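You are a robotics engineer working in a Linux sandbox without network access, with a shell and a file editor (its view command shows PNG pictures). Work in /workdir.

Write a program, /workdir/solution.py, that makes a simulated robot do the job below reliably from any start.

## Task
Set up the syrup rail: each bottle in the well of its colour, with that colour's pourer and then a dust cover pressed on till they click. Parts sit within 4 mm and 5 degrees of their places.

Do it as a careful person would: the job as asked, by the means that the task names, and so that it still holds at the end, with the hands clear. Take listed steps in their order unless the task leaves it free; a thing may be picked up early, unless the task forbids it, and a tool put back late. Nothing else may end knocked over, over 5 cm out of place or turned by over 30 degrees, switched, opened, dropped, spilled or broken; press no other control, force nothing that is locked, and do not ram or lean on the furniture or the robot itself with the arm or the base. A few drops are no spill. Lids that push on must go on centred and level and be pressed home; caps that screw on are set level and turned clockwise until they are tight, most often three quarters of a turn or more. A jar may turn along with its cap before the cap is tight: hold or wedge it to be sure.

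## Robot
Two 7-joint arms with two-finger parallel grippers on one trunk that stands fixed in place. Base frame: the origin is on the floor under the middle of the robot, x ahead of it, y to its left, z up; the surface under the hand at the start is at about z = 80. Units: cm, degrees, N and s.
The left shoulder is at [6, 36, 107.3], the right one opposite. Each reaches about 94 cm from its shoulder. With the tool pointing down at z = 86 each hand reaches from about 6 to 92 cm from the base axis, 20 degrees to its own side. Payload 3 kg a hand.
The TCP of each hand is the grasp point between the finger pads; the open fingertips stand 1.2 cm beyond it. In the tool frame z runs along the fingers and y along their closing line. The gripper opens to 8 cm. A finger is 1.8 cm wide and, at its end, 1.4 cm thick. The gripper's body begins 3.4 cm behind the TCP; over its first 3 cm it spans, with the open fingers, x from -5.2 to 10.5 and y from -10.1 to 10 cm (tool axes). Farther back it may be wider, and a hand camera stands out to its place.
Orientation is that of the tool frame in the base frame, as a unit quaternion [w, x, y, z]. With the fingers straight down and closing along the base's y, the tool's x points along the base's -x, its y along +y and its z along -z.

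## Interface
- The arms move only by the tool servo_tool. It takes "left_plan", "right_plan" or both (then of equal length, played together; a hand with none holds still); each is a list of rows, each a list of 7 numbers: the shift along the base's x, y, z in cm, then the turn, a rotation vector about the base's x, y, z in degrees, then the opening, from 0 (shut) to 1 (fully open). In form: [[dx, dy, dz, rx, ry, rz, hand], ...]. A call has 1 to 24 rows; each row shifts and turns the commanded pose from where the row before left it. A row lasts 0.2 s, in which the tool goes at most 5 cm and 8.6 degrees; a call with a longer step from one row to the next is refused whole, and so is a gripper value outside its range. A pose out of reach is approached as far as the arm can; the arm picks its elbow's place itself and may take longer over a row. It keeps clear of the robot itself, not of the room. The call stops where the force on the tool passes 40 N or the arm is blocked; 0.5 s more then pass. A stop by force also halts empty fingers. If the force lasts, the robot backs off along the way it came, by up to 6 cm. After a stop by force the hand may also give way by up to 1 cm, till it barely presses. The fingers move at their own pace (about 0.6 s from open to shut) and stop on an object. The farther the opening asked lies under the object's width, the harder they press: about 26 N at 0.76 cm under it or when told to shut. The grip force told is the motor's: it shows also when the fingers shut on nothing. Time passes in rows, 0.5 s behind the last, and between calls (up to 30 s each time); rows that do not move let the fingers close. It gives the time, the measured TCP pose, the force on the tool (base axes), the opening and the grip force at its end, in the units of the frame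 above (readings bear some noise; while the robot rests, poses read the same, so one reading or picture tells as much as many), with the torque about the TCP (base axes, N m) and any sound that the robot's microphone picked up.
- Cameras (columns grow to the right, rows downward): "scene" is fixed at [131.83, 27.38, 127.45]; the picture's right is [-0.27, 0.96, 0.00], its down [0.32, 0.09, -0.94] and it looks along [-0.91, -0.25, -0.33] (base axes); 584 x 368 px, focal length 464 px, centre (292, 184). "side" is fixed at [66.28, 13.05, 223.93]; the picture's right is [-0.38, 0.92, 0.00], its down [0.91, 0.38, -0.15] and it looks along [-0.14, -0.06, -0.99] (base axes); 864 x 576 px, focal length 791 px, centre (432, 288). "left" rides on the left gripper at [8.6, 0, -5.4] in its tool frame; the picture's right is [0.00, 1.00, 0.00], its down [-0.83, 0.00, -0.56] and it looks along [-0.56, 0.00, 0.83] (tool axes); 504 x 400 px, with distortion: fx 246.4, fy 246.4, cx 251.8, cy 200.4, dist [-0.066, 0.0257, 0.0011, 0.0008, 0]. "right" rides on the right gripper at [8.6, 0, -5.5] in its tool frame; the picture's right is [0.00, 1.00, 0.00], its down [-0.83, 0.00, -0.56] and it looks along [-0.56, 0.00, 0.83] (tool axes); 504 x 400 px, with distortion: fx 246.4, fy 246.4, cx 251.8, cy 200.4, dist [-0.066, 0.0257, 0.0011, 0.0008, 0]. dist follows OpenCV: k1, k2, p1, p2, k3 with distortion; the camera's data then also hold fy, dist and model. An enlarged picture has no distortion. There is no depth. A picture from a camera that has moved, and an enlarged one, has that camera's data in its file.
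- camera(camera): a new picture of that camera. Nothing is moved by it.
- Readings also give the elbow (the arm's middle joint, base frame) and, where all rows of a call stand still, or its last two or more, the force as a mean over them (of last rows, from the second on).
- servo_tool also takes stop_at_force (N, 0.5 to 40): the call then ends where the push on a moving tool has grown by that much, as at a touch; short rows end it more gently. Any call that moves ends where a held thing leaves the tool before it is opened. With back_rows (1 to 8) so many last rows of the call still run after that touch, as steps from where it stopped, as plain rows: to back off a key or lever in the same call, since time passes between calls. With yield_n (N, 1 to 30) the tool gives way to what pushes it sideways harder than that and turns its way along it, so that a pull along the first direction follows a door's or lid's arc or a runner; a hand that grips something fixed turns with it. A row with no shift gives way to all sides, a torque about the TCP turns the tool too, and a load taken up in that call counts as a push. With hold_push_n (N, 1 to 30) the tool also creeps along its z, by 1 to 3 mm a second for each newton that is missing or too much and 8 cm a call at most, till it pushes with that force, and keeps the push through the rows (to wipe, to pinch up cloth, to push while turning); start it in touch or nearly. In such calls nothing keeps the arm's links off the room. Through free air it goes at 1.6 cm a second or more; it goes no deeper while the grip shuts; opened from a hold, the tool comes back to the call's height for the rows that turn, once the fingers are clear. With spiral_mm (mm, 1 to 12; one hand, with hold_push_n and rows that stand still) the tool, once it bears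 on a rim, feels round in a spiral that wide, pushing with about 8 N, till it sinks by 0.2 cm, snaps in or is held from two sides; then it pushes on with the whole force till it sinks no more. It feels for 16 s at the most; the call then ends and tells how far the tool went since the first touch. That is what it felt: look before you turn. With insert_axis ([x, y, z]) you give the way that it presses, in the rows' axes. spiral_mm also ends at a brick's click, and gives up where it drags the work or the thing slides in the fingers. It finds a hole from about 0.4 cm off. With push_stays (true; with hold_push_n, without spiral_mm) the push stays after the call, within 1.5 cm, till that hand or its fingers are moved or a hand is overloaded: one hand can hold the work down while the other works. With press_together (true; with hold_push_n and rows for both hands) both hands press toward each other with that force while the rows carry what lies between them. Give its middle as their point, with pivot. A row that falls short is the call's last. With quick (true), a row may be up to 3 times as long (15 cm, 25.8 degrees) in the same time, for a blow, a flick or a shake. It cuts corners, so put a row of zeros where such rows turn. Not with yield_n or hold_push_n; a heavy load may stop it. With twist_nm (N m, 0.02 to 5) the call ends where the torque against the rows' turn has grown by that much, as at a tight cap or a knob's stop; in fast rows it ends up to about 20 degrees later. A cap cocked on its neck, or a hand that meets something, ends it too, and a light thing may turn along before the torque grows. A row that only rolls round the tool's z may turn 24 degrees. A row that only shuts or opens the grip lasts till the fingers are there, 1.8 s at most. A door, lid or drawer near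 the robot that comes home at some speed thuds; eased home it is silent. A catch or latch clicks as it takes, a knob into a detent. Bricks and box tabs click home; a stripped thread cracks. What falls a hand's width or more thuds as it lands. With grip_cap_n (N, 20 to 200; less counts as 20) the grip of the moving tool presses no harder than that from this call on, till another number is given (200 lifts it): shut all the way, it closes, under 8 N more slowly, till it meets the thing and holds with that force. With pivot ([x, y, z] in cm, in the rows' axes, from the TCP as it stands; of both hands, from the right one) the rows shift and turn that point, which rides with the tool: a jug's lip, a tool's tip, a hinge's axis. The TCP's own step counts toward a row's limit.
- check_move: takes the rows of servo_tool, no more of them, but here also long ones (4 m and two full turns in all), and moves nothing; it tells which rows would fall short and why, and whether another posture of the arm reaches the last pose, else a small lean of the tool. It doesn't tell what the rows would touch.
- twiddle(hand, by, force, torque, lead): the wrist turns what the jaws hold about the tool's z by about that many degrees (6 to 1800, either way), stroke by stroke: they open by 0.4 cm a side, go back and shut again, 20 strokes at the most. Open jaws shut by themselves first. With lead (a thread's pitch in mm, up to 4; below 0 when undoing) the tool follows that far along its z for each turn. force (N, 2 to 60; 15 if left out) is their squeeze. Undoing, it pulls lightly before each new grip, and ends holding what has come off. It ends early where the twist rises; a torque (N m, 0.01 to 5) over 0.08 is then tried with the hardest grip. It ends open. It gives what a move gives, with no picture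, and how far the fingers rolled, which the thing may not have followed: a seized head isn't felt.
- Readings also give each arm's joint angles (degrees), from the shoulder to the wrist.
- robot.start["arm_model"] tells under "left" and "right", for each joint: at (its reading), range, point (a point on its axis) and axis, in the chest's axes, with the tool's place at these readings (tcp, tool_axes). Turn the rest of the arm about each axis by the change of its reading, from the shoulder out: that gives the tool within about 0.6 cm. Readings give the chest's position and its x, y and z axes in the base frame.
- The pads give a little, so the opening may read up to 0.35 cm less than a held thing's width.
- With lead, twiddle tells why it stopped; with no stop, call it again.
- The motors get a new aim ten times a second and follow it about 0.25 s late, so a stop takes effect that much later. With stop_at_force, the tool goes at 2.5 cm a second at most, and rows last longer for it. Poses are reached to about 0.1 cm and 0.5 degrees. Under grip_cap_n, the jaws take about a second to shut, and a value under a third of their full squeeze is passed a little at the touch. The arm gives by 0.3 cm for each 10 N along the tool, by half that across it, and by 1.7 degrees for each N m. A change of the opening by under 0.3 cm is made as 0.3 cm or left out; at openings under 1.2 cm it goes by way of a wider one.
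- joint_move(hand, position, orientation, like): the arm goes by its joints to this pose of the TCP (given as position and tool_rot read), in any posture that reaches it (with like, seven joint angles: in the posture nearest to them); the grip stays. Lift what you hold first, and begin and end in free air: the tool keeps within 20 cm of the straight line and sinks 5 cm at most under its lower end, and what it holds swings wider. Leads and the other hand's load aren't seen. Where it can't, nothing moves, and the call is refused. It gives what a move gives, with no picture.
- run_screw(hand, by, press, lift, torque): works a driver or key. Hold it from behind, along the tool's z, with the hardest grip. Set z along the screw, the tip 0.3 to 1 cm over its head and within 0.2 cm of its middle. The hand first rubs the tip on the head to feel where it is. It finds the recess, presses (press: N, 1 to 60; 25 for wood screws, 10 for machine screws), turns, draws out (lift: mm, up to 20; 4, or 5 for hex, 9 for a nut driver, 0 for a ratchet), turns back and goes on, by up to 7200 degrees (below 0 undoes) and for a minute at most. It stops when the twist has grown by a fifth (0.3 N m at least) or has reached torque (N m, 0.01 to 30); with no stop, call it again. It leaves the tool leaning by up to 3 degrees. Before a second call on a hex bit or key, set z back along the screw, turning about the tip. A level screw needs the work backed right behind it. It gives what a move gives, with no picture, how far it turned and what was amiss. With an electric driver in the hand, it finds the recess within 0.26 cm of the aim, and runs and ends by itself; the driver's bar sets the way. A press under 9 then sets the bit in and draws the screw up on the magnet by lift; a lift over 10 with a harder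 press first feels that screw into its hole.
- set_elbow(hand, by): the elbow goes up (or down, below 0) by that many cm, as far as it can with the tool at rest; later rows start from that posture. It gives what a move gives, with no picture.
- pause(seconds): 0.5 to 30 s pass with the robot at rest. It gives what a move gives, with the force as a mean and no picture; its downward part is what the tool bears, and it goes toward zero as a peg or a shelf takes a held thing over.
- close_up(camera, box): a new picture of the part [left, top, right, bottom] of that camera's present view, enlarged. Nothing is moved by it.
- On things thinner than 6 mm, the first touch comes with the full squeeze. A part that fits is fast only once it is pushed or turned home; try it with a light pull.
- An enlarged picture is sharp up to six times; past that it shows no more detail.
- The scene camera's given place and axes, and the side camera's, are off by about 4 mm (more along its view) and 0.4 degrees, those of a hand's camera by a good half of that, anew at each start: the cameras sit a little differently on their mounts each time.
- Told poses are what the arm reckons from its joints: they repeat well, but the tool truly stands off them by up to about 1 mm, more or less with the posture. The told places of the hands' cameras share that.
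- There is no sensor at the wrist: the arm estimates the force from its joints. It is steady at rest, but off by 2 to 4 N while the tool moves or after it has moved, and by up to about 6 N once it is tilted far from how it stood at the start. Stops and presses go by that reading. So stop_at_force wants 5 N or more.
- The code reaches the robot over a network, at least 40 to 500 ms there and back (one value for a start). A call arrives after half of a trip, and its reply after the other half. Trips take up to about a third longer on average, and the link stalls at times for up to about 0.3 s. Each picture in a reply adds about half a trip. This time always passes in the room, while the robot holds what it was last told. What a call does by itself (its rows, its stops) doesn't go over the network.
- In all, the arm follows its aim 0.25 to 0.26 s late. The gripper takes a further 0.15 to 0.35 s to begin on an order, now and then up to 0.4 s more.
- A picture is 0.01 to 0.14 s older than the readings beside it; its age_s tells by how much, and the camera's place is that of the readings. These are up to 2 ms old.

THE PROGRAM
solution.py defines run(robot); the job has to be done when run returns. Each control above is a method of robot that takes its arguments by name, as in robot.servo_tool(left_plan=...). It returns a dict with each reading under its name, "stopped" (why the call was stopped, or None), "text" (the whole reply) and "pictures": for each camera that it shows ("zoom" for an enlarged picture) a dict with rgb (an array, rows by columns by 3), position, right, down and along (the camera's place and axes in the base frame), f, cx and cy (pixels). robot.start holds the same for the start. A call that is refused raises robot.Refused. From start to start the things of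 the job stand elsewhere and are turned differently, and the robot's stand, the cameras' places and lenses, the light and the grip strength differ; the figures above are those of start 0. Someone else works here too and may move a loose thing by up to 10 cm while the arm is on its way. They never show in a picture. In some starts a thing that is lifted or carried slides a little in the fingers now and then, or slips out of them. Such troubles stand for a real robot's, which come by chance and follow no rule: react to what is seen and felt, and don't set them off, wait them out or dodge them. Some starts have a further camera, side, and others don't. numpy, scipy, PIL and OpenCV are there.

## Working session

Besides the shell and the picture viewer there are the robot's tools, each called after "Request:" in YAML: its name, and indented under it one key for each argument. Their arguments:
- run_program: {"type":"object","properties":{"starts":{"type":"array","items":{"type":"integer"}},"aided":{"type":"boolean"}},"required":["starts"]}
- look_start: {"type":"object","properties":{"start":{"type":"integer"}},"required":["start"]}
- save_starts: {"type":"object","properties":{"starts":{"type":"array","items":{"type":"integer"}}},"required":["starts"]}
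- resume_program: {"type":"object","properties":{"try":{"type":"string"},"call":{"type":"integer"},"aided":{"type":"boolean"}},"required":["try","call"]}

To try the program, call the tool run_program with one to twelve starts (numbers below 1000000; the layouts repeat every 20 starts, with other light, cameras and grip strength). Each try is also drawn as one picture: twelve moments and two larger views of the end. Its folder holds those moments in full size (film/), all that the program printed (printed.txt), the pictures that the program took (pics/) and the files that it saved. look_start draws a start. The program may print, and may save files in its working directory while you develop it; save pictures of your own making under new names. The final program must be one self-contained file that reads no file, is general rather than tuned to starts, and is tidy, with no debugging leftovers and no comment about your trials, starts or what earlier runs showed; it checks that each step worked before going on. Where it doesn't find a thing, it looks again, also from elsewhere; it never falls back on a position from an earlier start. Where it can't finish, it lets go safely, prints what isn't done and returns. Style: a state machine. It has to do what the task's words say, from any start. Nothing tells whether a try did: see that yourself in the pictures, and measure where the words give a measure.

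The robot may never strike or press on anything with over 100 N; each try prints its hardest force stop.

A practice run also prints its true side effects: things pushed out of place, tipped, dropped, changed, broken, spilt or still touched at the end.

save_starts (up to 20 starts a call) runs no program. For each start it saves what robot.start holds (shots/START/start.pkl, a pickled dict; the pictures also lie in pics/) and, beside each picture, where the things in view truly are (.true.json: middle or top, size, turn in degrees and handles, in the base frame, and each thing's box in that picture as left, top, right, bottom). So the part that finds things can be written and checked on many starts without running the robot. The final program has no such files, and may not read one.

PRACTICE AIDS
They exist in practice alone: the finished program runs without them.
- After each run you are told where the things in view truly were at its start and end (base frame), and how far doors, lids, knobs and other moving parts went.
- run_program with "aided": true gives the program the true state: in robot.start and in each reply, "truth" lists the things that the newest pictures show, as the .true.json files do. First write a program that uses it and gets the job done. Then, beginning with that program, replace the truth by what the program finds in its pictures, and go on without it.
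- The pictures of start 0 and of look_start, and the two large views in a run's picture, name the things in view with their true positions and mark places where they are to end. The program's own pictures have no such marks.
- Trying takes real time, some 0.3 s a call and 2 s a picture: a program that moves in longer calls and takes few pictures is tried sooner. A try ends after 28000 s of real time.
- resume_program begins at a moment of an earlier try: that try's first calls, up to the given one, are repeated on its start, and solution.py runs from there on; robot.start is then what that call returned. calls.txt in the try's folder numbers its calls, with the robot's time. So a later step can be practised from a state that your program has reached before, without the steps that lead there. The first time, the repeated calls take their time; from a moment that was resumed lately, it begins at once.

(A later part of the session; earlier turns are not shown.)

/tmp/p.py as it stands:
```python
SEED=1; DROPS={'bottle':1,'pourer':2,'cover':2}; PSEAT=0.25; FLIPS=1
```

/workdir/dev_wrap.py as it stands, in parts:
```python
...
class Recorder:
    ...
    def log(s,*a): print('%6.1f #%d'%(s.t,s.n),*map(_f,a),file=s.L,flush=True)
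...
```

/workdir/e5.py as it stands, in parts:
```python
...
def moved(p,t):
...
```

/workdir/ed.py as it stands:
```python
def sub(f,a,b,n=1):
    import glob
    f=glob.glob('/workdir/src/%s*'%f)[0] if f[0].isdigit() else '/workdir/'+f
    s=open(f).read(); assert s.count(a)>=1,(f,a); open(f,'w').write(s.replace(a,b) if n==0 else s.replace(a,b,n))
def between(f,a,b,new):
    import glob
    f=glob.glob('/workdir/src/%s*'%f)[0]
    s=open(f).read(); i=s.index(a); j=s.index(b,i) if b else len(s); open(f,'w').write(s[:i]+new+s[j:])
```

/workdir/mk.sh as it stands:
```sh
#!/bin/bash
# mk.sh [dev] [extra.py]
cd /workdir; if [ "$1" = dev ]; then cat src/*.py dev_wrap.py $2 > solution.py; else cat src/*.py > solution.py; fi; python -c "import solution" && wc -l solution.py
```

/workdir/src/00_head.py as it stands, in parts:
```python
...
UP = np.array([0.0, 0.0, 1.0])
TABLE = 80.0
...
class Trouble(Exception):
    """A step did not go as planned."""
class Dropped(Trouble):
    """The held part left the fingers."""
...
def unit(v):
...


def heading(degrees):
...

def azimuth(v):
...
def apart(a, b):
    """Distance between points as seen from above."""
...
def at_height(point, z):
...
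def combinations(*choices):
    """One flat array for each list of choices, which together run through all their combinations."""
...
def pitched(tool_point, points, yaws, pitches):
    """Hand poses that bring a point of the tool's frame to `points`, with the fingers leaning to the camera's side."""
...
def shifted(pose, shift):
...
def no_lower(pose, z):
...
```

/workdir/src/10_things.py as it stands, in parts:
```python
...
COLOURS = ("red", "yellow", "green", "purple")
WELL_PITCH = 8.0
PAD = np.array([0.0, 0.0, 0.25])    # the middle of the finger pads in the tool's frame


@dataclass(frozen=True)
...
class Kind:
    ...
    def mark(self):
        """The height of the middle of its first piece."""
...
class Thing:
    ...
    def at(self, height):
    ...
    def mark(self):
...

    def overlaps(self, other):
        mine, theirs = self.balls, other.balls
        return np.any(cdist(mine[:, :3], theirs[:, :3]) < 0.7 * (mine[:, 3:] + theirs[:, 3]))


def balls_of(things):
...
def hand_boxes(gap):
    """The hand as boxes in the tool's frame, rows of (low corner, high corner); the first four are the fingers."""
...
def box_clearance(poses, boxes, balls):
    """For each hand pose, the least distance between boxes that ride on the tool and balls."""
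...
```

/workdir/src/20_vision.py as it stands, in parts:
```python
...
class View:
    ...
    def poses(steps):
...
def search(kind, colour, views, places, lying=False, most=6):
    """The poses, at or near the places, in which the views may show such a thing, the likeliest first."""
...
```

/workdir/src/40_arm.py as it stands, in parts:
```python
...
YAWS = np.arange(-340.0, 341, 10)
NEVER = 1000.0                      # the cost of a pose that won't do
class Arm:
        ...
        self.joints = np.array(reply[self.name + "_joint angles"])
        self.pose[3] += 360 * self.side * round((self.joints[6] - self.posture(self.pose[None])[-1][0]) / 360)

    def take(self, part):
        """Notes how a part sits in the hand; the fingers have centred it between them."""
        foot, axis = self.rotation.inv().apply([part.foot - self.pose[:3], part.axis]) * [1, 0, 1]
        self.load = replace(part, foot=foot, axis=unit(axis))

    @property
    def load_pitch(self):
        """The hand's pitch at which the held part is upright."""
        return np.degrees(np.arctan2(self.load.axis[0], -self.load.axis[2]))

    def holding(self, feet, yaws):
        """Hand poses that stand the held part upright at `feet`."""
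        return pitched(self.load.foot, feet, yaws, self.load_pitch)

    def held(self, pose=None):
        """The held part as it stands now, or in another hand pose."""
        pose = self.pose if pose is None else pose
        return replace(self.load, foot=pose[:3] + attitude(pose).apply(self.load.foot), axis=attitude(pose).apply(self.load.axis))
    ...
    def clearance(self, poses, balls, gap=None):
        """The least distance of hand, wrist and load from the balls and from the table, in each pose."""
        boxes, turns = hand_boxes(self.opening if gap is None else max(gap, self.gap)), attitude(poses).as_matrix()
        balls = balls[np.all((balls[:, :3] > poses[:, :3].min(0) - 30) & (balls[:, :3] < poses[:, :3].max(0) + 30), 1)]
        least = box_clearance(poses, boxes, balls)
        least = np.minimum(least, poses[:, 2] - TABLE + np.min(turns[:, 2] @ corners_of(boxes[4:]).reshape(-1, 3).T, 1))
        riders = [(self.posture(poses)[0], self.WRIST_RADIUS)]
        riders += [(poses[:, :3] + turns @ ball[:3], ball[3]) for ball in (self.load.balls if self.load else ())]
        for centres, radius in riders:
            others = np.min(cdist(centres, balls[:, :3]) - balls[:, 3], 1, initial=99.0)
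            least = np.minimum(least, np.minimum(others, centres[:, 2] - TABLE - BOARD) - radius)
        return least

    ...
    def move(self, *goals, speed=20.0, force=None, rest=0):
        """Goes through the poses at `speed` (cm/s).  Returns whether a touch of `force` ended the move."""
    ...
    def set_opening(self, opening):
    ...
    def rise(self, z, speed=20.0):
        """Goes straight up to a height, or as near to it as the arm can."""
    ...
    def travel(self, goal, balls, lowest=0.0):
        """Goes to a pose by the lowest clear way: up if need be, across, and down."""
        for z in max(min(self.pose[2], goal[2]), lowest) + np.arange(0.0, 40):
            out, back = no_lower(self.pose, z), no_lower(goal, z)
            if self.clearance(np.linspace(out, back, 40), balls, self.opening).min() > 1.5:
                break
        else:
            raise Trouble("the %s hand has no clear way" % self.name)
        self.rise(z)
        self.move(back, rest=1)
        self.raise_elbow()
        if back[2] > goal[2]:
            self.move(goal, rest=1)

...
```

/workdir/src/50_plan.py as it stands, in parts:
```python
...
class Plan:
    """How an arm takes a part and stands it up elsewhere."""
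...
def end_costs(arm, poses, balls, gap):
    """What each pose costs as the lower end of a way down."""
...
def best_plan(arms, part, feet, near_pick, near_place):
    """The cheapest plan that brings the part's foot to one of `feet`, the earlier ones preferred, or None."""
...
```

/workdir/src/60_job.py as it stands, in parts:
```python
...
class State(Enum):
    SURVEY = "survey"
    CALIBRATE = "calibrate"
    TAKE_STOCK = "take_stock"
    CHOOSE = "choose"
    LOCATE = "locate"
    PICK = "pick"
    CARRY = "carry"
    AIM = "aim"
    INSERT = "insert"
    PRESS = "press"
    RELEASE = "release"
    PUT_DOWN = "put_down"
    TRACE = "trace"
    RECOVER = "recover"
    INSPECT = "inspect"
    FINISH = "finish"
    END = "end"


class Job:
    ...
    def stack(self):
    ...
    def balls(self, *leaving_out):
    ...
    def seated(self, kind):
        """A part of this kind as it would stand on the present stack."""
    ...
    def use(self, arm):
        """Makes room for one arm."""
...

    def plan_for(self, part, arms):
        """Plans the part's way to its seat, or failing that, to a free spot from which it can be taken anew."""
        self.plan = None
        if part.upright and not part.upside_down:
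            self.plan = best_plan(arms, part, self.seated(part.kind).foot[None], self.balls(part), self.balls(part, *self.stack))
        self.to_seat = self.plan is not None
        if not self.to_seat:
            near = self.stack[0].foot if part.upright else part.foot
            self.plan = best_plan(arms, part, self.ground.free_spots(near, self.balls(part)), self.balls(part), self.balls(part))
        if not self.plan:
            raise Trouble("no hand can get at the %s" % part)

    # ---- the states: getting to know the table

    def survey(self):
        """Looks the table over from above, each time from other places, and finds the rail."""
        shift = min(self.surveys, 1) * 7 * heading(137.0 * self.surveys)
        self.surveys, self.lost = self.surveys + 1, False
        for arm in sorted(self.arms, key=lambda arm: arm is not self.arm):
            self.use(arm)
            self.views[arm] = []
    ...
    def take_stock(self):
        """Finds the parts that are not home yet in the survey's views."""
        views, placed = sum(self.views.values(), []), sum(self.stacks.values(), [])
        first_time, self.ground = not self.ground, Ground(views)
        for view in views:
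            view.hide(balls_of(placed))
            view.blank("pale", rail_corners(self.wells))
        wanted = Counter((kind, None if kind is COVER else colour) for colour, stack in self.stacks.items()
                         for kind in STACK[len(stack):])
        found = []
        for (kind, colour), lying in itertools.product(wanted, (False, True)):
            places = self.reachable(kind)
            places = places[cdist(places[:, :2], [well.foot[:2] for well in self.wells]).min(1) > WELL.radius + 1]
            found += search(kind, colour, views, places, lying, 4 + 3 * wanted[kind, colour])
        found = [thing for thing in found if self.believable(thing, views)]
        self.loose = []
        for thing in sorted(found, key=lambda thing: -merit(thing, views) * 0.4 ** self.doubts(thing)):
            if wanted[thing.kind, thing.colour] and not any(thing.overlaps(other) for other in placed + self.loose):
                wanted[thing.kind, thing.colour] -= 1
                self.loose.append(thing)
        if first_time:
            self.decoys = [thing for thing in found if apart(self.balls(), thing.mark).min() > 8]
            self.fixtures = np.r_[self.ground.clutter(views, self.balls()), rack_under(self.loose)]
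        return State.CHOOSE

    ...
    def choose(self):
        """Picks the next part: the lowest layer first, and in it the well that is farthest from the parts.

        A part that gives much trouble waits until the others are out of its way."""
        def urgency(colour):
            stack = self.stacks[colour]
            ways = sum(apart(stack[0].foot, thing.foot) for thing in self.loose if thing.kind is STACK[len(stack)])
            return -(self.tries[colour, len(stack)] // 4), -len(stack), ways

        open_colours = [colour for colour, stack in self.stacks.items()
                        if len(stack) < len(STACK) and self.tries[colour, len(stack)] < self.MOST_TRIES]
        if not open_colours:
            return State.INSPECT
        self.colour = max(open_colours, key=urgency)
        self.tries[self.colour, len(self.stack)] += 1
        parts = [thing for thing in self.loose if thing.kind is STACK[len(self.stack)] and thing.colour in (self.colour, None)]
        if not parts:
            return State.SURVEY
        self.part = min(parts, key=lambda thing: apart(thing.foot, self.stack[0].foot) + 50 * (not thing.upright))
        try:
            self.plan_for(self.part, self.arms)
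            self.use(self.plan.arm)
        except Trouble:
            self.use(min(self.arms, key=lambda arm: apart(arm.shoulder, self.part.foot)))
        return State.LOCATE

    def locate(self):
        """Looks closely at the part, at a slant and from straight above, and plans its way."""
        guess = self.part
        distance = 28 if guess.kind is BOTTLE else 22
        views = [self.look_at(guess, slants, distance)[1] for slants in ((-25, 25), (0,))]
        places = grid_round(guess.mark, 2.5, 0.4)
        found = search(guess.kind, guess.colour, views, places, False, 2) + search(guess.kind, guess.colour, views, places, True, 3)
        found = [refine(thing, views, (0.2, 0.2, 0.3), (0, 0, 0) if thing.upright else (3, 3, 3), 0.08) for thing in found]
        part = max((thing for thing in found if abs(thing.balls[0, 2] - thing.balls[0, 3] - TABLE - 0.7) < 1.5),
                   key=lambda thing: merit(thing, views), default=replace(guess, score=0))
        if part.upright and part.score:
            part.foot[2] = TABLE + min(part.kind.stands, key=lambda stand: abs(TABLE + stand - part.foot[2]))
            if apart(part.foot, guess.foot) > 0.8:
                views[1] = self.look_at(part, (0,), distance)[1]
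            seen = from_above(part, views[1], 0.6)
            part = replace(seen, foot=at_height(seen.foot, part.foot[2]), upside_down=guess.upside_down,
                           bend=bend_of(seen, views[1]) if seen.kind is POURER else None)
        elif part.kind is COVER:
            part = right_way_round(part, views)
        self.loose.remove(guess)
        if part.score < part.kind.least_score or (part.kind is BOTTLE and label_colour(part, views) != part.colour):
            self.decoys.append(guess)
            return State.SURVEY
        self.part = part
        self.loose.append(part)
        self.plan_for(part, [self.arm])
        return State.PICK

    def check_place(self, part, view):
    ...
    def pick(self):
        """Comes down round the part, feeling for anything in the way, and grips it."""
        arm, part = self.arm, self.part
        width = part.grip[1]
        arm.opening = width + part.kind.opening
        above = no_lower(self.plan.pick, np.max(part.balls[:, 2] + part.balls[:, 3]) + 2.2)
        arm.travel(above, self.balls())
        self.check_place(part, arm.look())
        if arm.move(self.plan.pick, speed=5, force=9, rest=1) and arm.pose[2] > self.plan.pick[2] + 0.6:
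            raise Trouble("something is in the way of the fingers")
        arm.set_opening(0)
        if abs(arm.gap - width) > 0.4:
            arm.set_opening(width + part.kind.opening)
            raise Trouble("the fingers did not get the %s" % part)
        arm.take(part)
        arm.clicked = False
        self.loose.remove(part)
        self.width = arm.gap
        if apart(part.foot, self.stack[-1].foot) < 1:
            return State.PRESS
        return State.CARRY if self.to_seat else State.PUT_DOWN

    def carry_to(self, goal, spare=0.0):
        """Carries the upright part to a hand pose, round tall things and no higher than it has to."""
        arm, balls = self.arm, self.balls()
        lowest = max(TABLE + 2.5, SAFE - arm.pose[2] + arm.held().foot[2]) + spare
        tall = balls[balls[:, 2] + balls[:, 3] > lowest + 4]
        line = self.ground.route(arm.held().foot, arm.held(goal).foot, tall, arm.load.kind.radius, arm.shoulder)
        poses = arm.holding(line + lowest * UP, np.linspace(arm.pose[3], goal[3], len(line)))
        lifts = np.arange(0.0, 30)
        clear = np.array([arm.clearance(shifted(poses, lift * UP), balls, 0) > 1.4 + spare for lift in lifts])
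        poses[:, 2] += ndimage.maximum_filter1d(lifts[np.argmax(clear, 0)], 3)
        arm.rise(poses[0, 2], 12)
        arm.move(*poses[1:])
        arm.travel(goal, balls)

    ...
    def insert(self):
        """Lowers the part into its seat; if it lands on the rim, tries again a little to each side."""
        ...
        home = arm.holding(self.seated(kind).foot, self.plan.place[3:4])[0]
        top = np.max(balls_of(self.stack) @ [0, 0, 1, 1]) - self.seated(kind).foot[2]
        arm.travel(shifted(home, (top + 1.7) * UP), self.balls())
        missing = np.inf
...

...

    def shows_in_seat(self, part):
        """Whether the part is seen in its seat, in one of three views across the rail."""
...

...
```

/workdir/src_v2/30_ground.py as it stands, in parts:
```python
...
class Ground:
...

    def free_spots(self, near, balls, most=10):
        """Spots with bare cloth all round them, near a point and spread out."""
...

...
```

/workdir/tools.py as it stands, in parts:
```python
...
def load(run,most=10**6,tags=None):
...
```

```bash
cd /workdir && cat > /tmp/e.py <<'EOF'
from ed import *
sub('10',"PAD = np.array([0.0, 0.0, 0.25])    # the middle of the finger pads in the tool's frame\n","PAD = np.array([0.0, 0.0, 0.25])    # the middle of the finger pads in the tool's frame\nTIP = np.array([0.0, 0.0, 1.2])\n")
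sub('10','''    def overlaps(self, other):
        mine, theirs = self.balls, other.balls
        return np.any(cdist(mine[:, :3], theirs[:, :3]) < 0.7 * (mine[:, 3:] + theirs[:, 3]))
''','''    def moved(self, shift):
        return replace(self, foot=self.foot + shift)

    def overlaps(self, balls):
        mine = self.balls
        return np.any(cdist(mine[:, :3], balls[:, :3]) < 0.7 * (mine[:, 3:] + balls[:, 3]))
''')
sub('60',"not any(thing.overlaps(other) for other in placed + self.loose)","not thing.overlaps(balls_of(placed + self.loose))")
sub('30','''    def free_spots(''','''    def room_at(self, point):
        return self.room[np.argmin(apart(self.spots, point))]

    def free_spots(''')
open('/workdir/src/50_plan.py','a').write('''def shoves(part, ground, balls):
    """The shifts, along or across a part, that leave it on bare cloth and meet nothing on the way."""
    for turn, length in itertools.product((0, 90, 180, 270), (5, 9, 14, 20)):
        shift = length * heading(azimuth(part.axis) + turn)
        if (ground.room_at(part.mark + shift) > 2.5
                and not any(part.moved(part_way * shift).overlaps(balls) for part_way in np.linspace(0.3, 1, 6))):
            yield shift


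def plan_shove(arm, part, shift, balls):
    """The cheapest plan by which an arm's shut fingers come down behind a part and give it a shift."""
    way, own = unit(shift), part.balls
    behind = part.mark - way * np.max((part.mark - own[:, :3]) @ way + own[:, 3]) - 0.2 * UP
    yaws, pitches, gaps = combinations(YAWS, np.arange(-40.0, 41, 10), (1.5, 0.5))
    starts = pitched(TIP, behind - np.outer(gaps, way), yaws, pitches)
    costs = 3 * (gaps < 1) + NEVER * (box_clearance(starts, hand_boxes(0)[4:], own) < 0)
    costs += np.max([end_costs(arm, shifted(starts, part_way * shift), balls, 0) for part_way in (0, 0.5, 1)], 0)
    start = starts[np.argmin(costs)]
    return Plan(costs.min(), arm, start, shifted(start, shift + way))


''')
EOF
PYTHONPATH=. python /tmp/e.py; sed -i 's/^    if not pl: print.*$/    if not pl: res[-1]=extra(J,t,B,spots,s)/' t22.py; cat > /tmp/x.py <<'EOF'
def extra(J,t,B,spots,s):
    class G:
        def room_at(self,p): return min(p[0]-40,82-p[0],(cdist([p[:2]],B[:,:2])-B[:,3]).min()-1)
    t0=time.time(); o=[]
    for sh in shoves(t,G(),B):
        p=min((plan_shove(a,t,sh,B) for a in J.arms),key=lambda p:p.cost)
        if p.cost<NEVER:
            q=best_plan(J.arms,t.moved(sh),spots,B,B); o.append((round(p.cost),q and round(q.cost),np.round(sh[:2]).astype(int).tolist()))
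    ok=any(x[1] is not None for x in o)
    if not ok: print('  no',s,np.round(t.mark[:2]),'az %d'%azimuth(t.axis),len(list(shoves(t,G(),B))),o[:3],'%.0fs'%(time.time()-t0))
    return ok
EOF
python t22.py cover 60 /tmp/x.py > o1.txt & python t22.py pourer 60 /tmp/x.py > o2.txt; wait; cat o1.txt o2.txt
```

```text
  no 6 [ 71. -10.] az 141 6 [(5, None, [-6, -7]), (5, None, [-9, -11]), (3, None, [3, 4])] 1s
  no 6 [70. -8.] az -79 6 [] 1s
  no 1 [58.  2.] az 82 6 [] 1s
  no 2 [71. -9.] az 54 10 [(0, None, [3, 4]), (1, None, [5, 7]), (2, None, [8, 11])] 2s
cover 0.9333333333333333
  no 9 [67. -0.] az 140 6 [(4, None, [3, 4]), (8, None, [6, 7])] 1s
  no 3 [71.  3.] az 162 7 [(11, None, [-2, -5]), (11, None, [-3, -9]), (11, None, [-4, -13])] 2s
  no 0 [68.  0.] az -72 6 [] 1s
  no 1 [57.  1.] az -109 5 [] 1s
  no 7 [55.  8.] az -116 6 [] 1s
  no 0 [ 59. -15.] az 106 8 [(1, None, [-5, -1]), (9, None, [1, -5]), (1, None, [19, 6])] 2s
  no 4 [78. -1.] az -146 0 [] 0s
pourer 0.8833333333333333
```

```bash
cd /workdir && cat > /tmp/e.py <<'EOF'
from ed import *
sub('40',"hand_boxes(self.opening if gap is None else max(gap, self.gap))","hand_boxes(max(self.opening, self.gap) if gap is None else gap)")
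sub('40',"np.linspace(out, back, 40), balls, self.opening)","np.linspace(out, back, 40), balls)")
sub('60',"arm.clearance(shifted(poses, lift * UP), balls, 0)","arm.clearance(shifted(poses, lift * UP), balls)")
sub('60','''    PUT_DOWN = "put_down"
''','''    PUT_DOWN = "put_down"
    SHOVE = "shove"
''')
between('60',"    def plan_for(self, part, arms):","    # ---- the states: getting",'''    def plan_for(self, part, arms):
        """Plans the part's way to its seat, or failing that, to a free spot from which it can be taken anew."""
        balls, self.plan = self.balls(part), None
        if part.upright and not part.upside_down:
            self.plan = best_plan(arms, part, self.seated(part.kind).foot[None], balls, self.balls(part, *self.stack))
        self.to_seat = self.plan is not None
        if not self.to_seat:
            near = self.stack[0].foot if part.upright else part.foot
            self.plan = best_plan(arms, part, self.ground.free_spots(near, balls), balls, balls)
        return self.plan

''')
sub('60','''        try:
            self.plan_for(self.part, self.arms)
            self.use(self.plan.arm)
        except Trouble:
            self.use(min(self.arms, key=lambda arm: apart(arm.shoulder, self.part.foot)))
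''','''        plan = self.plan_for(self.part, self.arms)
        self.use(plan.arm if plan else min(self.arms, key=lambda arm: apart(arm.shoulder, self.part.foot)))
''')
sub('60','''        self.plan_for(part, [self.arm])
        return State.PICK
''','''        if self.plan_for(part, [self.arm]):
            return State.PICK
        return State.CHOOSE if self.plan_for(part, self.arms) else State.SHOVE
''')
sub('60','''    def shows_in_seat(''','''    def shove(self):
        """Pushes a lying part that no hand can take out into the open."""
        part, plans = self.part, []
        self.loose.remove(part)
        for shift in () if part.upright else shoves(part, self.ground, self.balls()):
            plan = min((plan_shove(arm, part, shift, self.balls()) for arm in self.arms), key=lambda plan: plan.cost)
            if plan.cost < NEVER:
                plan.cost += np.linalg.norm(shift) / 2 + 100 * (not self.plan_for(part.moved(shift), self.arms))
                plans.append(plan)
        self.loose.append(part)
        if not plans:
            raise Trouble("no hand can get at the %s" % part)
        plan = min(plans, key=lambda plan: plan.cost)
        self.use(plan.arm)
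        self.arm.set_opening(0)
        self.arm.travel(no_lower(plan.pick, part.summit + 3.2), self.balls())
        self.arm.move(plan.pick, speed=2.5, force=7)
        self.arm.move(no_lower(plan.place, self.arm.pose[2]), speed=2.5, force=14)
        self.arm.rise(TABLE + 28)
        return State.SURVEY

    def shows_in_seat(''')
sub('10','''    def moved(self''','''    @property
    def summit(self):
        return np.max(self.balls @ [0, 0, 1, 1])

    def moved(self''')
sub('60',"np.max(part.balls[:, 2] + part.balls[:, 3]) + 2.2","part.summit + 2.2")
sub('60',"top = np.max(balls_of(self.stack) @ [0, 0, 1, 1]) - self.seated(kind).foot[2]","top = self.stack[-1].summit - self.seated(kind).foot[2]")
sub('60',"arm.move(*poses[1:])","arm.move(*poses[1:], speed=14)")
EOF
PYTHONPATH=. python /tmp/e.py; ./mk.sh dev; cat > /tmp/y.py <<'EOF'
_g=grasps
def grasps(part):
    for p,c,pitch,h in _g(part):
        yield p,c,pitch,h
        yield p,15,float(np.hypot(*p[1,4:])*np.sign(p[1,4:]@heading(p[1,3])[:2])),part.kind.radius
EOF
cat /tmp/x.py >> /tmp/y.py; python t22.py cover 60 /tmp/y.py > o1.txt & python t22.py pourer 60 /tmp/y.py > o2.txt; wait; cat o1.txt o2.txt;  python t22.py bottle 40 /tmp/y.py > o1.txt & python t22.py bottle 40 /tmp/x.py > o2.txt; wait; cat o1.txt o2.txt | cut -c1-100
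```

```text
1494 solution.py
  no 6 [ 71. -10.] az 141 6 [(5, None, [-6, -7]), (5, None, [-9, -11]), (3, None, [3, 4])] 1s
  no 6 [70. -8.] az -79 6 [] 1s
  no 1 [58.  2.] az 82 6 [] 1s
  no 2 [71. -9.] az 54 10 [(0, None, [3, 4]), (1, None, [5, 7]), (2, None, [8, 11])] 2s
cover 0.9333333333333333
  no 9 [67. -0.] az 140 6 [(4, None, [3, 4]), (8, None, [6, 7])] 1s
  no 3 [71.  3.] az 162 7 [(11, None, [-2, -5]), (11, None, [-3, -9]), (11, None, [-4, -13])] 2s
  no 0 [68.  0.] az -72 6 [] 1s
  no 1 [57.  1.] az -109 5 [] 1s
  no 7 [55.  8.] az -116 6 [] 1s
  no 0 [ 59. -15.] az 106 8 [(1, None, [-5, -1]), (9, None, [1, -5]), (1, None, [19, 6])] 1s
  no 4 [78. -1.] az -146 0 [] 0s
pourer 0.8833333333333333
bottle 1.0
bottle 1.0
```

```bash
cd /workdir && cat > inj2.py <<'EOF'
def dev_setup(r,job):
    G=globals(); rng=np.random.default_rng(int(abs(r.start['left_position'][0]*100+r.start['right_position'][1]*1000))+SEED)
    plan={}
    for kind,hows in DROPS.items():
        for c,h in zip(rng.choice(4,len(hows),replace=False),hows): plan[kind,COLOURS[c]]=h
    r.log('PLAN',str(plan))
    def drop(how):
        arm=job.arm; part,arm.load=arm.load,None; arm.set_opening(arm.gap+2.5); r.log('INJECTED drop',str(part),how,arm.pose); raise Dropped('injected')
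    carry=job.carry
    def carry2():
        arm=job.arm; key=arm.load.kind.name,job.colour; how=plan.get(key)
        if how in('near','open'):
            del plan[key]; W=job.wells; along=unit(W[0].foot-W[-1].foot); n=np.cross(UP,along); n*=-np.sign(n[0])
            d=8.5 if how=='near' else 14; mid=np.mean([w.foot for w in W],0)+along*rng.uniform(-8,4)+n*d; mid[0]=max(mid[0],48)
            way=along*rng.choice([-1,1]) if how=='near' else heading(rng.uniform(0,360))
            goal=arm.holding(at_height(mid,TABLE+2.5),np.array([azimuth(-n)+180*arm.side]))[0]; goal[4:]+=30*way[:2]
            goal[2]+=next(z for z in np.arange(0,25,.5) if arm.clearance(shifted(goal,z*UP)[None],job.balls())[0]>.8)
            arm.rise(108); arm.travel(goal,job.balls(),112); drop(how)
        return carry()
    job.carry=carry2
    def hook(arm):
        f=arm.servo
        def servo(rows,**o):
            key=arm.load and (arm.load.kind.name,job.colour)
            if plan.get(key)=='seat' and r.tag=='INSERT' and o:
                del plan[key]; f(rows,**o); drop('seat')
            return f(rows,**o)
        arm.servo=servo
    for a in job.arms: hook(a)
    rw=G['right_way_round']; left=[FLIPS]
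    def flip(c,v):
        o=rw(c,v)
        if left[0] and job.plan and not job.to_seat: left[0]-=1; r.log('INJECTED flip'); o=replace(o,foot=o.at(8.1),axis=-o.axis)
        return o
    G['right_way_round']=flip
EOF
echo "SEED=1; DROPS={'pourer':['near','open','seat'],'cover':['near','open','seat']}; FLIPS=1" > /tmp/p.py; cat inj2.py /tmp/p.py > x.py; ./mk.sh dev x.py
```

```text
1530 solution.py
```

Request:
run_program:
  starts: [1,5,6,9,18,19]
  aided: true

```text
start 1: the program ran to its end; ended at 1332 s after 637 calls; force stops 1, the hardest at 40 N; side effects: none; picture: runs/019_start1/film.png
truly, at the start (base frame, cm): syrup rail middle [62.0, 6.5, 82.3], turned -77.0 degrees; grenadine syrup bottle middle [58.6, 31.9, 89.6], turned -86.0 degrees; honey syrup bottle middle [50.2, 41.5, 89.6], turned -106.0 degrees; mint syrup bottle middle [59.2, 40.9, 89.6], turned -89.0 degrees; violet syrup bottle middle [49.6, 32.5, 89.6], turned -98.0 degrees; red pourer middle [53.5, -30.0, 85.3], turned -79.0 degrees; clear dust cover middle [59.5, -16.5, 84.9], turned -79.0 degrees; yellow pourer middle [51.1, -18.2, 85.3], turned -79.0 degrees; clear dust cover middle [60.7, -22.4, 84.9], turned -79.0 degrees; green pourer middle [54.7, -35.9, 85.3], turned -79.0 degrees; clear dust cover middle [61.9, -28.3, 84.9], turned -79.0 degrees; purple pourer middle [52.3, -24.1, 85.3], turned -79.0 degrees; clear dust cover middle [63.1, -34.2, 84.9], turned -79.0 degrees; bottle cap middle [90.1, 33.6, 111.2], turned -102.0 degrees; pourer board middle [57.3, -26.2, 81.7], turned -79.0 degrees; green liqueur bottle middle [90.1, 33.6, 96.7], turned -102.0 degrees
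truly, at the end (base frame, cm): syrup rail middle [62.0, 6.5, 82.3], turned -77.0 degrees; grenadine syrup bottle middle [59.4, 18.1, 89.5], turned -85.0 degrees; honey syrup bottle middle [61.1, 10.4, 89.5], turned -112.0 degrees; mint syrup bottle middle [63.0, 2.6, 89.5], turned -88.0 degrees; violet syrup bottle middle [64.7, -5.3, 89.5], turned -97.0 degrees; red pourer middle [59.4, 18.1, 100.1], turned 156.0 degrees; clear dust cover middle [59.4, 18.1, 100.8], turned 28.0 degrees; yellow pourer middle [61.1, 10.4, 100.1], turned -79.0 degrees; clear dust cover middle [61.1, 10.4, 100.8], turned 0.0 degrees; green pourer middle [63.0, 2.6, 100.1], turned 76.0 degrees; clear dust cover middle [64.7, -5.3, 100.8], turned -79.0 degrees; purple pourer middle [64.7, -5.3, 100.1], turned -91.0 degrees; clear dust cover middle [63.0, 2.6, 100.8], turned 138.0 degrees

start 5: the program ran to its end; ended at 1535 s after 842 calls; force stops 0; side effects: none; picture: runs/019_start5/film.png
truly, at the start (base frame, cm): syrup rail middle [63.9, 5.4, 82.3], turned -77.0 degrees; grenadine syrup bottle middle [61.6, 32.5, 89.6], turned -83.0 degrees; honey syrup bottle middle [52.7, 41.7, 89.6], turned -103.0 degrees; mint syrup bottle middle [61.7, 41.5, 89.6], turned -86.0 degrees; violet syrup bottle middle [52.6, 32.7, 89.6], turned -95.0 degrees; red pourer middle [55.5, -33.2, 85.3], turned -94.0 degrees; clear dust cover middle [64.8, -21.8, 84.9], turned -94.0 degrees; yellow pourer middle [56.3, -21.2, 85.3], turned -94.0 degrees; clear dust cover middle [64.4, -27.8, 84.9], turned -94.0 degrees; green pourer middle [55.1, -39.2, 85.3], turned -94.0 degrees; clear dust cover middle [64.0, -33.8, 84.9], turned -94.0 degrees; purple pourer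 middle [55.9, -27.2, 85.3], turned -94.0 degrees; clear dust cover middle [63.6, -39.7, 84.9], turned -94.0 degrees; pourer board middle [60.2, -30.5, 81.7], turned -94.0 degrees; syrup bottle board middle [57.2, 37.1, 80.4], turned -91.0 degrees; shot glass middle [73.0, -38.0, 83.0], turned -90.0 degrees
truly, at the end (base frame, cm): syrup rail middle [63.9, 5.4, 82.3], turned -77.0 degrees; grenadine syrup bottle middle [61.1, 17.2, 89.5], turned -85.0 degrees; honey syrup bottle middle [63.1, 9.3, 89.5], turned -104.0 degrees; mint syrup bottle middle [64.9, 1.6, 89.5], turned -86.0 degrees; violet syrup bottle middle [66.6, -6.4, 89.5], turned -123.0 degrees; red pourer middle [61.1, 17.2, 100.1], turned -4.0 degrees; clear dust cover middle [61.1, 17.2, 100.8], turned -23.0 degrees; yellow pourer middle [63.1, 9.3, 100.1], turned -104.0 degrees; clear dust cover middle [63.1, 9.3, 100.8], turned 5.0 degrees; green pourer middle [64.9, 1.6, 100.1], turned -118.0 degrees; clear dust cover middle [66.6, -6.4, 100.8], turned -137.0 degrees; purple pourer middle [66.6, -6.4, 100.1], turned 170.0 degrees; clear dust cover middle [64.9, 1.6, 100.8], turned -94.0 degrees

start 6: the program ran to its end; ended at 1132 s after 569 calls; force stops 0; side effects: none; picture: runs/019_start6/film.png
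truly, at the start (base frame, cm): syrup rail middle [65.0, 3.4, 82.3], turned -93.0 degrees; grenadine syrup bottle middle [61.2, 30.4, 89.6], turned -73.0 degrees; honey syrup bottle middle [50.9, 38.0, 89.6], turned -93.0 degrees; mint syrup bottle middle [59.8, 39.3, 89.6], turned -76.0 degrees; violet syrup bottle middle [52.3, 29.1, 89.6], turned -85.0 degrees; red pourer middle [52.3, -30.9, 85.3], turned -102.0 degrees; clear dust cover middle [63.2, -21.0, 84.9], turned -102.0 degrees; yellow pourer middle [54.9, -19.2, 85.3], turned -102.0 degrees; clear dust cover middle [61.9, -26.9, 84.9], turned -102.0 degrees; green pourer middle [51.0, -36.8, 85.3], turned -102.0 degrees; clear dust cover middle [60.6, -32.7, 84.9], turned -102.0 degrees; purple pourer middle [53.6, -25.0, 85.3], turned -102.0 degrees; clear dust cover middle [59.3, -38.6, 84.9], turned -102.0 degrees; pourer board middle [57.3, -28.9, 81.7], turned -102.0 degrees; shot glass middle [73.0, -38.0, 83.0], turned -90.0 degrees; syrup bottle board middle [56.0, 34.2, 80.4], turned -81.0 degrees
truly, at the end (base frame, cm): syrup rail middle [65.0, 3.4, 82.3], turned -93.0 degrees; grenadine syrup bottle middle [65.6, 15.5, 89.5], turned -71.0 degrees; honey syrup bottle middle [65.3, 7.5, 89.5], turned -93.0 degrees; mint syrup bottle middle [64.8, -0.6, 89.5], turned -76.0 degrees; violet syrup bottle middle [64.2, -8.7, 89.5], turned -115.0 degrees; red pourer middle [65.6, 15.5, 100.1], turned -2.0 degrees; clear dust cover middle [65.6, 15.5, 100.8], turned 123.0 degrees; yellow pourer middle [65.3, 7.5, 100.1], turned 171.0 degrees; clear dust cover middle [65.3, 7.5, 100.8], turned -3.0 degrees; green pourer middle [64.8, -0.6, 100.1], turned -166.0 degrees; clear dust cover middle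 [64.8, -0.6, 100.8], turned 123.0 degrees; purple pourer middle [64.2, -8.7, 100.1], turned -113.0 degrees; clear dust cover middle [64.2, -8.7, 100.8], turned -101.0 degrees

start 9: the program ran to its end; ended at 1398 s after 803 calls; force stops 0; side effects: none; picture: runs/019_start9/film.png
truly, at the start (base frame, cm): syrup rail middle [60.6, 8.5, 82.3], turned -100.0 degrees; grenadine syrup bottle middle [60.0, 32.9, 89.6], turned -79.0 degrees; honey syrup bottle middle [50.5, 41.3, 89.6], turned -99.0 degrees; mint syrup bottle middle [59.5, 41.8, 89.6], turned -82.0 degrees; violet syrup bottle middle [51.0, 32.4, 89.6], turned -91.0 degrees; red pourer middle [52.7, -32.5, 85.3], turned -99.0 degrees; clear dust cover middle [62.9, -21.9, 84.9], turned -99.0 degrees; yellow pourer middle [54.5, -20.7, 85.3], turned -99.0 degrees; clear dust cover middle [62.0, -27.9, 84.9], turned -99.0 degrees; green pourer middle [51.8, -38.5, 85.3], turned -99.0 degrees; clear dust cover middle [61.1, -33.8, 84.9], turned -99.0 degrees; purple pourer middle [53.6, -26.6, 85.3], turned -99.0 degrees; clear dust cover middle [60.2, -39.7, 84.9], turned -99.0 degrees; pourer board middle [57.6, -30.2, 81.7], turned -99.0 degrees; bottle cap middle [90.1, 33.5, 111.2], turned -102.0 degrees; shot glass middle [73.0, -38.0, 83.0], turned -90.0 degrees
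truly, at the end (base frame, cm): syrup rail middle [60.6, 8.5, 82.3], turned -100.0 degrees; grenadine syrup bottle middle [62.7, 20.4, 89.5], turned -79.0 degrees; honey syrup bottle middle [61.3, 12.4, 89.5], turned -95.0 degrees; mint syrup bottle middle [59.9, 4.5, 89.5], turned -81.0 degrees; violet syrup bottle middle [58.5, -3.4, 89.5], turned -92.0 degrees; red pourer middle [62.7, 20.4, 100.1], turned 115.0 degrees; clear dust cover middle [62.7, 20.4, 100.8], turned 12.0 degrees; yellow pourer middle [61.3, 12.4, 100.1], turned -32.0 degrees; clear dust cover middle [61.3, 12.4, 100.8], turned 160.0 degrees; green pourer middle [59.9, 4.5, 100.1], turned -138.0 degrees; clear dust cover middle [58.5, -3.4, 100.8], turned 85.0 degrees; purple pourer middle [58.5, -3.4, 100.1], turned -130.0 degrees; clear dust cover middle [59.9, 4.5, 100.8], turned -95.0 degrees
truly, parts that move: front toy truck wheel turns from 0 (shut) to 360 (open) degrees: -0 at the start, -0 to -0 on the way, -0 at the end

start 18: the program ran to its end; ended at 1543 s after 705 calls; force stops 0; side effects: none; picture: runs/019_start18/film.png
truly, at the start (base frame, cm): syrup rail middle [59.6, 4.3, 82.3], turned -79.0 degrees; grenadine syrup bottle middle [60.9, 33.3, 89.6], turned -72.0 degrees; honey syrup bottle middle [50.5, 40.6, 89.6], turned -92.0 degrees; mint syrup bottle middle [59.4, 42.2, 89.6], turned -75.0 degrees; violet syrup bottle middle [52.1, 31.7, 89.6], turned -84.0 degrees; red pourer middle [54.0, -33.6, 85.3], turned -92.0 degrees; clear dust cover middle [62.9, -21.9, 84.9], turned -92.0 degrees; yellow pourer middle [54.4, -21.6, 85.3], turned -92.0 degrees; clear dust cover middle [62.7, -27.9, 84.9], turned -92.0 degrees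; green pourer middle [53.8, -39.6, 85.3], turned -92.0 degrees; clear dust cover middle [62.5, -33.9, 84.9], turned -92.0 degrees; purple pourer middle [54.2, -27.6, 85.3], turned -92.0 degrees; clear dust cover middle [62.3, -39.9, 84.9], turned -92.0 degrees; pourer board middle [58.6, -30.7, 81.7], turned -92.0 degrees; shot glass middle [73.0, -38.0, 83.0], turned -90.0 degrees; highball glass middle [82.0, -46.0, 87.3], turned -90.0 degrees
truly, at the end (base frame, cm): syrup rail middle [59.6, 4.3, 82.3], turned -79.0 degrees; grenadine syrup bottle middle [57.1, 16.1, 89.5], turned -72.0 degrees; honey syrup bottle middle [58.7, 8.3, 89.5], turned -89.0 degrees; mint syrup bottle middle [60.3, 0.5, 89.5], turned -75.0 degrees; violet syrup bottle middle [61.9, -7.3, 89.5], turned -85.0 degrees; red pourer middle [57.1, 16.1, 100.1], turned 144.0 degrees; clear dust cover middle [57.1, 16.1, 100.8], turned -7.0 degrees; yellow pourer middle [58.7, 8.3, 100.1], turned 75.0 degrees; clear dust cover middle [60.3, 0.5, 100.8], turned 168.0 degrees; green pourer middle [60.3, 0.5, 100.1], turned -93.0 degrees; clear dust cover middle [61.9, -7.3, 100.8], turned -92.0 degrees; purple pourer middle [61.9, -7.3, 100.1], turned -100.0 degrees; clear dust cover middle [58.7, 8.3, 100.8], turned 151.0 degrees

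start 19: the program ran to its end; ended at 1363 s after 724 calls; force stops 0; side effects: none; picture: runs/019_start19/film.png
truly, at the start (base frame, cm): syrup rail middle [66.8, 5.6, 82.3], turned -75.0 degrees; grenadine syrup bottle middle [58.3, 29.9, 89.6], turned -80.0 degrees; honey syrup bottle middle [49.0, 38.6, 89.6], turned -100.0 degrees; mint syrup bottle middle [58.0, 38.9, 89.6], turned -83.0 degrees; violet syrup bottle middle [49.3, 29.6, 89.6], turned -92.0 degrees; red pourer middle [50.8, -30.5, 85.3], turned -94.0 degrees; clear dust cover middle [60.0, -19.0, 84.9], turned -94.0 degrees; yellow pourer middle [51.5, -18.5, 85.3], turned -94.0 degrees; clear dust cover middle [59.6, -25.0, 84.9], turned -94.0 degrees; green pourer middle [50.4, -36.5, 85.3], turned -94.0 degrees; clear dust cover middle [59.2, -31.0, 84.9], turned -94.0 degrees; purple pourer middle [51.1, -24.5, 85.3], turned -94.0 degrees; clear dust cover middle [58.9, -37.0, 84.9], turned -94.0 degrees; pourer board middle [55.4, -27.8, 81.7], turned -94.0 degrees; shot glass middle [73.0, -38.0, 83.0], turned -90.0 degrees; bottle cap middle [90.1, 33.5, 111.2], turned -102.0 degrees
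truly, at the end (base frame, cm): syrup rail middle [66.8, 5.6, 82.3], turned -75.0 degrees; grenadine syrup bottle middle [63.8, 17.3, 89.5], turned -74.0 degrees; honey syrup bottle middle [65.8, 9.5, 89.5], turned -101.0 degrees; mint syrup bottle middle [67.8, 1.7, 89.5], turned -86.0 degrees; violet syrup bottle middle [69.7, -6.0, 89.5], turned -144.0 degrees; red pourer middle [63.8, 17.3, 100.1], turned -28.0 degrees; clear dust cover middle [63.8, 17.3, 100.8], turned 164.0 degrees; yellow pourer middle [65.8, 9.5, 100.1], turned -94.0 degrees; clear dust cover middle [65.8, 9.5, 100.8], turned -13.0 degrees; green pourer middle [67.8, 1.7, 100.1], turned -94.0 degrees; clear dust cover middle [69.7, -6.0, 100.8], turned 25.0 degrees; purple pourer middle [69.7, -6.0, 100.1], turned 83.0 degrees; clear dust cover middle [67.8, 1.7, 100.8], turned 15.0 degrees
```

```bash
cd /workdir && cat > ev2.py <<'EOF'
import sys,re,glob
# one line of tokens for each run
for d in sorted(glob.glob('runs/%s_*'%sys.argv[1])):
    out=[]
    for l in open(d+'/log.txt'):
        m=re.search(r'#(\d+)',l)
        if not m: continue
        n=m.group(1)
        if 'INJECTED drop' in l: out.append('\n  #%s DROP '%n+' '.join(l.split('drop ')[1].split('[')[0].split()))
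        elif 'INJECTED flip' in l: out.append('flip')
        elif 'RAISED' in l and 'injected' not in l: out.append(('\n  ' if 'Dropped' in l else '')+'#%s '%n+re.sub(r".* (\w+) RAISED \w+\(.(.*).\)\n",r'\1:\2',l))
        elif 'LOCATE > SURVEY' in l: out.append('#%s miss'%n)
        elif 'CHOOSE > SURVEY' in l: out.append('#%s none'%n)
        elif 'SHOVE > ' in l: out.append('#%s shove'%n)
        elif 'INSPECT > SURVEY' in l: out.append('#%s INSPECT-fail'%n)
        elif ' seat ' in l and ('False' in l or float(l.split()[-1])<.55): out.append('seat '+' '.join(l.split()[-2:]))
        elif 'LOCATE > PICK' in l and ('to spot' in l or 'tilt0' not in l): out.append('#%s %s(%s %s %s)'%(n,'aside' if 'to spot' in l else 'pick',re.search(r' s[\d.]+',l).group(0).strip(),(re.search(r'tilt\d+',l) or ' ')[0],re.search(r'cost [\d.]+',l).group(0)))
        elif '40 N' in l or 'passed' in l or 'blocked' in l: out.append('#%s HARD'%n)
    print('==',d[5:],l.split('PRINT')[-1].strip(),'; '.join(out))
EOF
python ev2.py 019; grep "!" runs/019_start1/log.txt | grep -v "tool change\|snap\|thud" | cut -c1-200
```

```text
== 019_start1 The syrup rail is set up. 
  #151 DROP red pourer open; 
  #185 CARRY:the red pourer slipped out of the left hand; 
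  #267 DROP green pourer near; #300 shove; #332 HARD; #333 shove; #357 aside(s0.70 tilt92 cost 9.9); 
  #392 DROP purple pourer seat; 
  #421 DROP cover near; 
  #523 DROP cover seat; 
  #579 DROP cover open
== 019_start18 The syrup rail is set up. 
  #148 DROP red pourer near; 
  #208 DROP yellow pourer open; #242 shove; #275 shove; #305 shove; 
  #368 DROP purple pourer seat; seat True 0.54; #388 miss; 
  #429 DROP cover seat; 
  #457 DROP cover near; #551 shove; #581 aside(s0.71 tilt92 cost 15.2); 
  #641 DROP cover open
== 019_start19 The syrup rail is set up. #73 miss; 
  #177 DROP red pourer open; #210 shove; #235 aside(s0.71 tilt92 cost 9.5); 
  #317 DROP green pourer seat; 
  #346 DROP purple pourer near; 
  #412 DROP cover near; 
  #482 DROP cover seat; 
  #512 DROP cover open; #575 shove; flip; #600 aside(s0.99 tilt90 cost 5.5); #619 pick(s1.00 tilt180 cost 1.2); #645 INSERT:the cover does not go in; #657 aside(s1.00 tilt180 cost 3.2); #674 aside(s1.00 tilt90 cost 3.8)
== 019_start5 The syrup rail is set up. 
  #178 DROP yellow pourer open; #208 aside(s0.69 tilt92 cost 4.0); 
  #256 CARRY:the green pourer slipped out of the right hand; 
  #297 DROP green pourer seat; seat True 0.54; 
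  #327 DROP purple pourer near; #363 shove; #398 shove; #435 shove; 
  #475 DROP cover seat; 
  #529 DROP cover open; #582 aside(s0.74 tilt92 cost 11.7); flip; #631 aside(s0.99 tilt90 cost 5.4); #650 pick(s1.00 tilt180 cost 0.2); 
  #659 DROP cover near; #690 pick(s1.00 tilt180 cost 3.0); #720 INSERT:the cover does not go in; #732 aside(s1.00 tilt180 cost 4.0); #760 aside(s0.99 tilt90 cost 3.1); 
  #783 CARRY:the cover slipped out of the right hand
== 019_start6 The syrup rail is set up. 
  #173 DROP yellow pourer open; #208 shove; #232 aside(s0.74 tilt92 cost 3.0); 
  #282 DROP green pourer near; 
  #347 DROP purple pourer seat; 
  #380 DROP cover open; 
  #471 DROP cover near; 
  #542 DROP cover seat
== 019_start9 The syrup rail is set up. 
  #146 DROP red pourer near; 
  #215 DROP yellow pourer seat; 
  #245 DROP green pourer open; #274 aside(s0.70 tilt92 cost 4.5); 
  #377 DROP cover near; 
  #442 DROP cover open; #505 shove; flip; #533 aside(s1.00 tilt90 cost 6.7); #550 pick(s1.00 tilt180 cost 0.0); 
  #565 DROP cover seat; seat False 0.34; #600 pick(s1.00 tilt180 cost 0.0); #628 INSERT:the cover does not go in; #640 aside(s0.99 tilt180 cost 4.3); #647 HARD; #647 PUT_DOWN:the right hand met something; #651 HARD; #651 PUT_DOWN:the right hand met something; #655 HARD; #655 PUT_DOWN:the right hand met something; #659 HARD; #659 PUT_DOWN:the right hand met something; #663 HARD; #663 PUT_DOWN:the right hand met something; #667 HARD; #667 PUT_DOWN:the right hand met something; #671 HARD; #671 PUT_DOWN:the right hand met something; #675 HARD; #675 PUT_DOWN:the right hand met something; #679 HARD; #679 PUT_DOWN:the right hand met something; #683 HARD; #683 PUT_DOWN:the right hand met something; #687 HARD; #687 PUT_DOWN:the right hand met something; #691 HARD; #691 PUT_DOWN:the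 right hand met something; #695 HARD; #695 PUT_DOWN:the right hand met something; #699 HARD; #699 PUT_DOWN:the right hand met something; #703 HARD; #703 PUT_DOWN:the right hand met something; #707 HARD; #707 PUT_DOWN:the right hand met something; #712 HARD; #726 shove; #751 aside(s0.99 tilt90 cost 11.2)
 416.5 #185      ! stopped in row 4 (left hand): the held thing left the tool;    z 93.44 F 1.0 gap 0.0 
 726.0 #332      ! stopped in row 15 (left hand): the force on the tool passed    z 83.01 F 3.6 gap 0.0 
```

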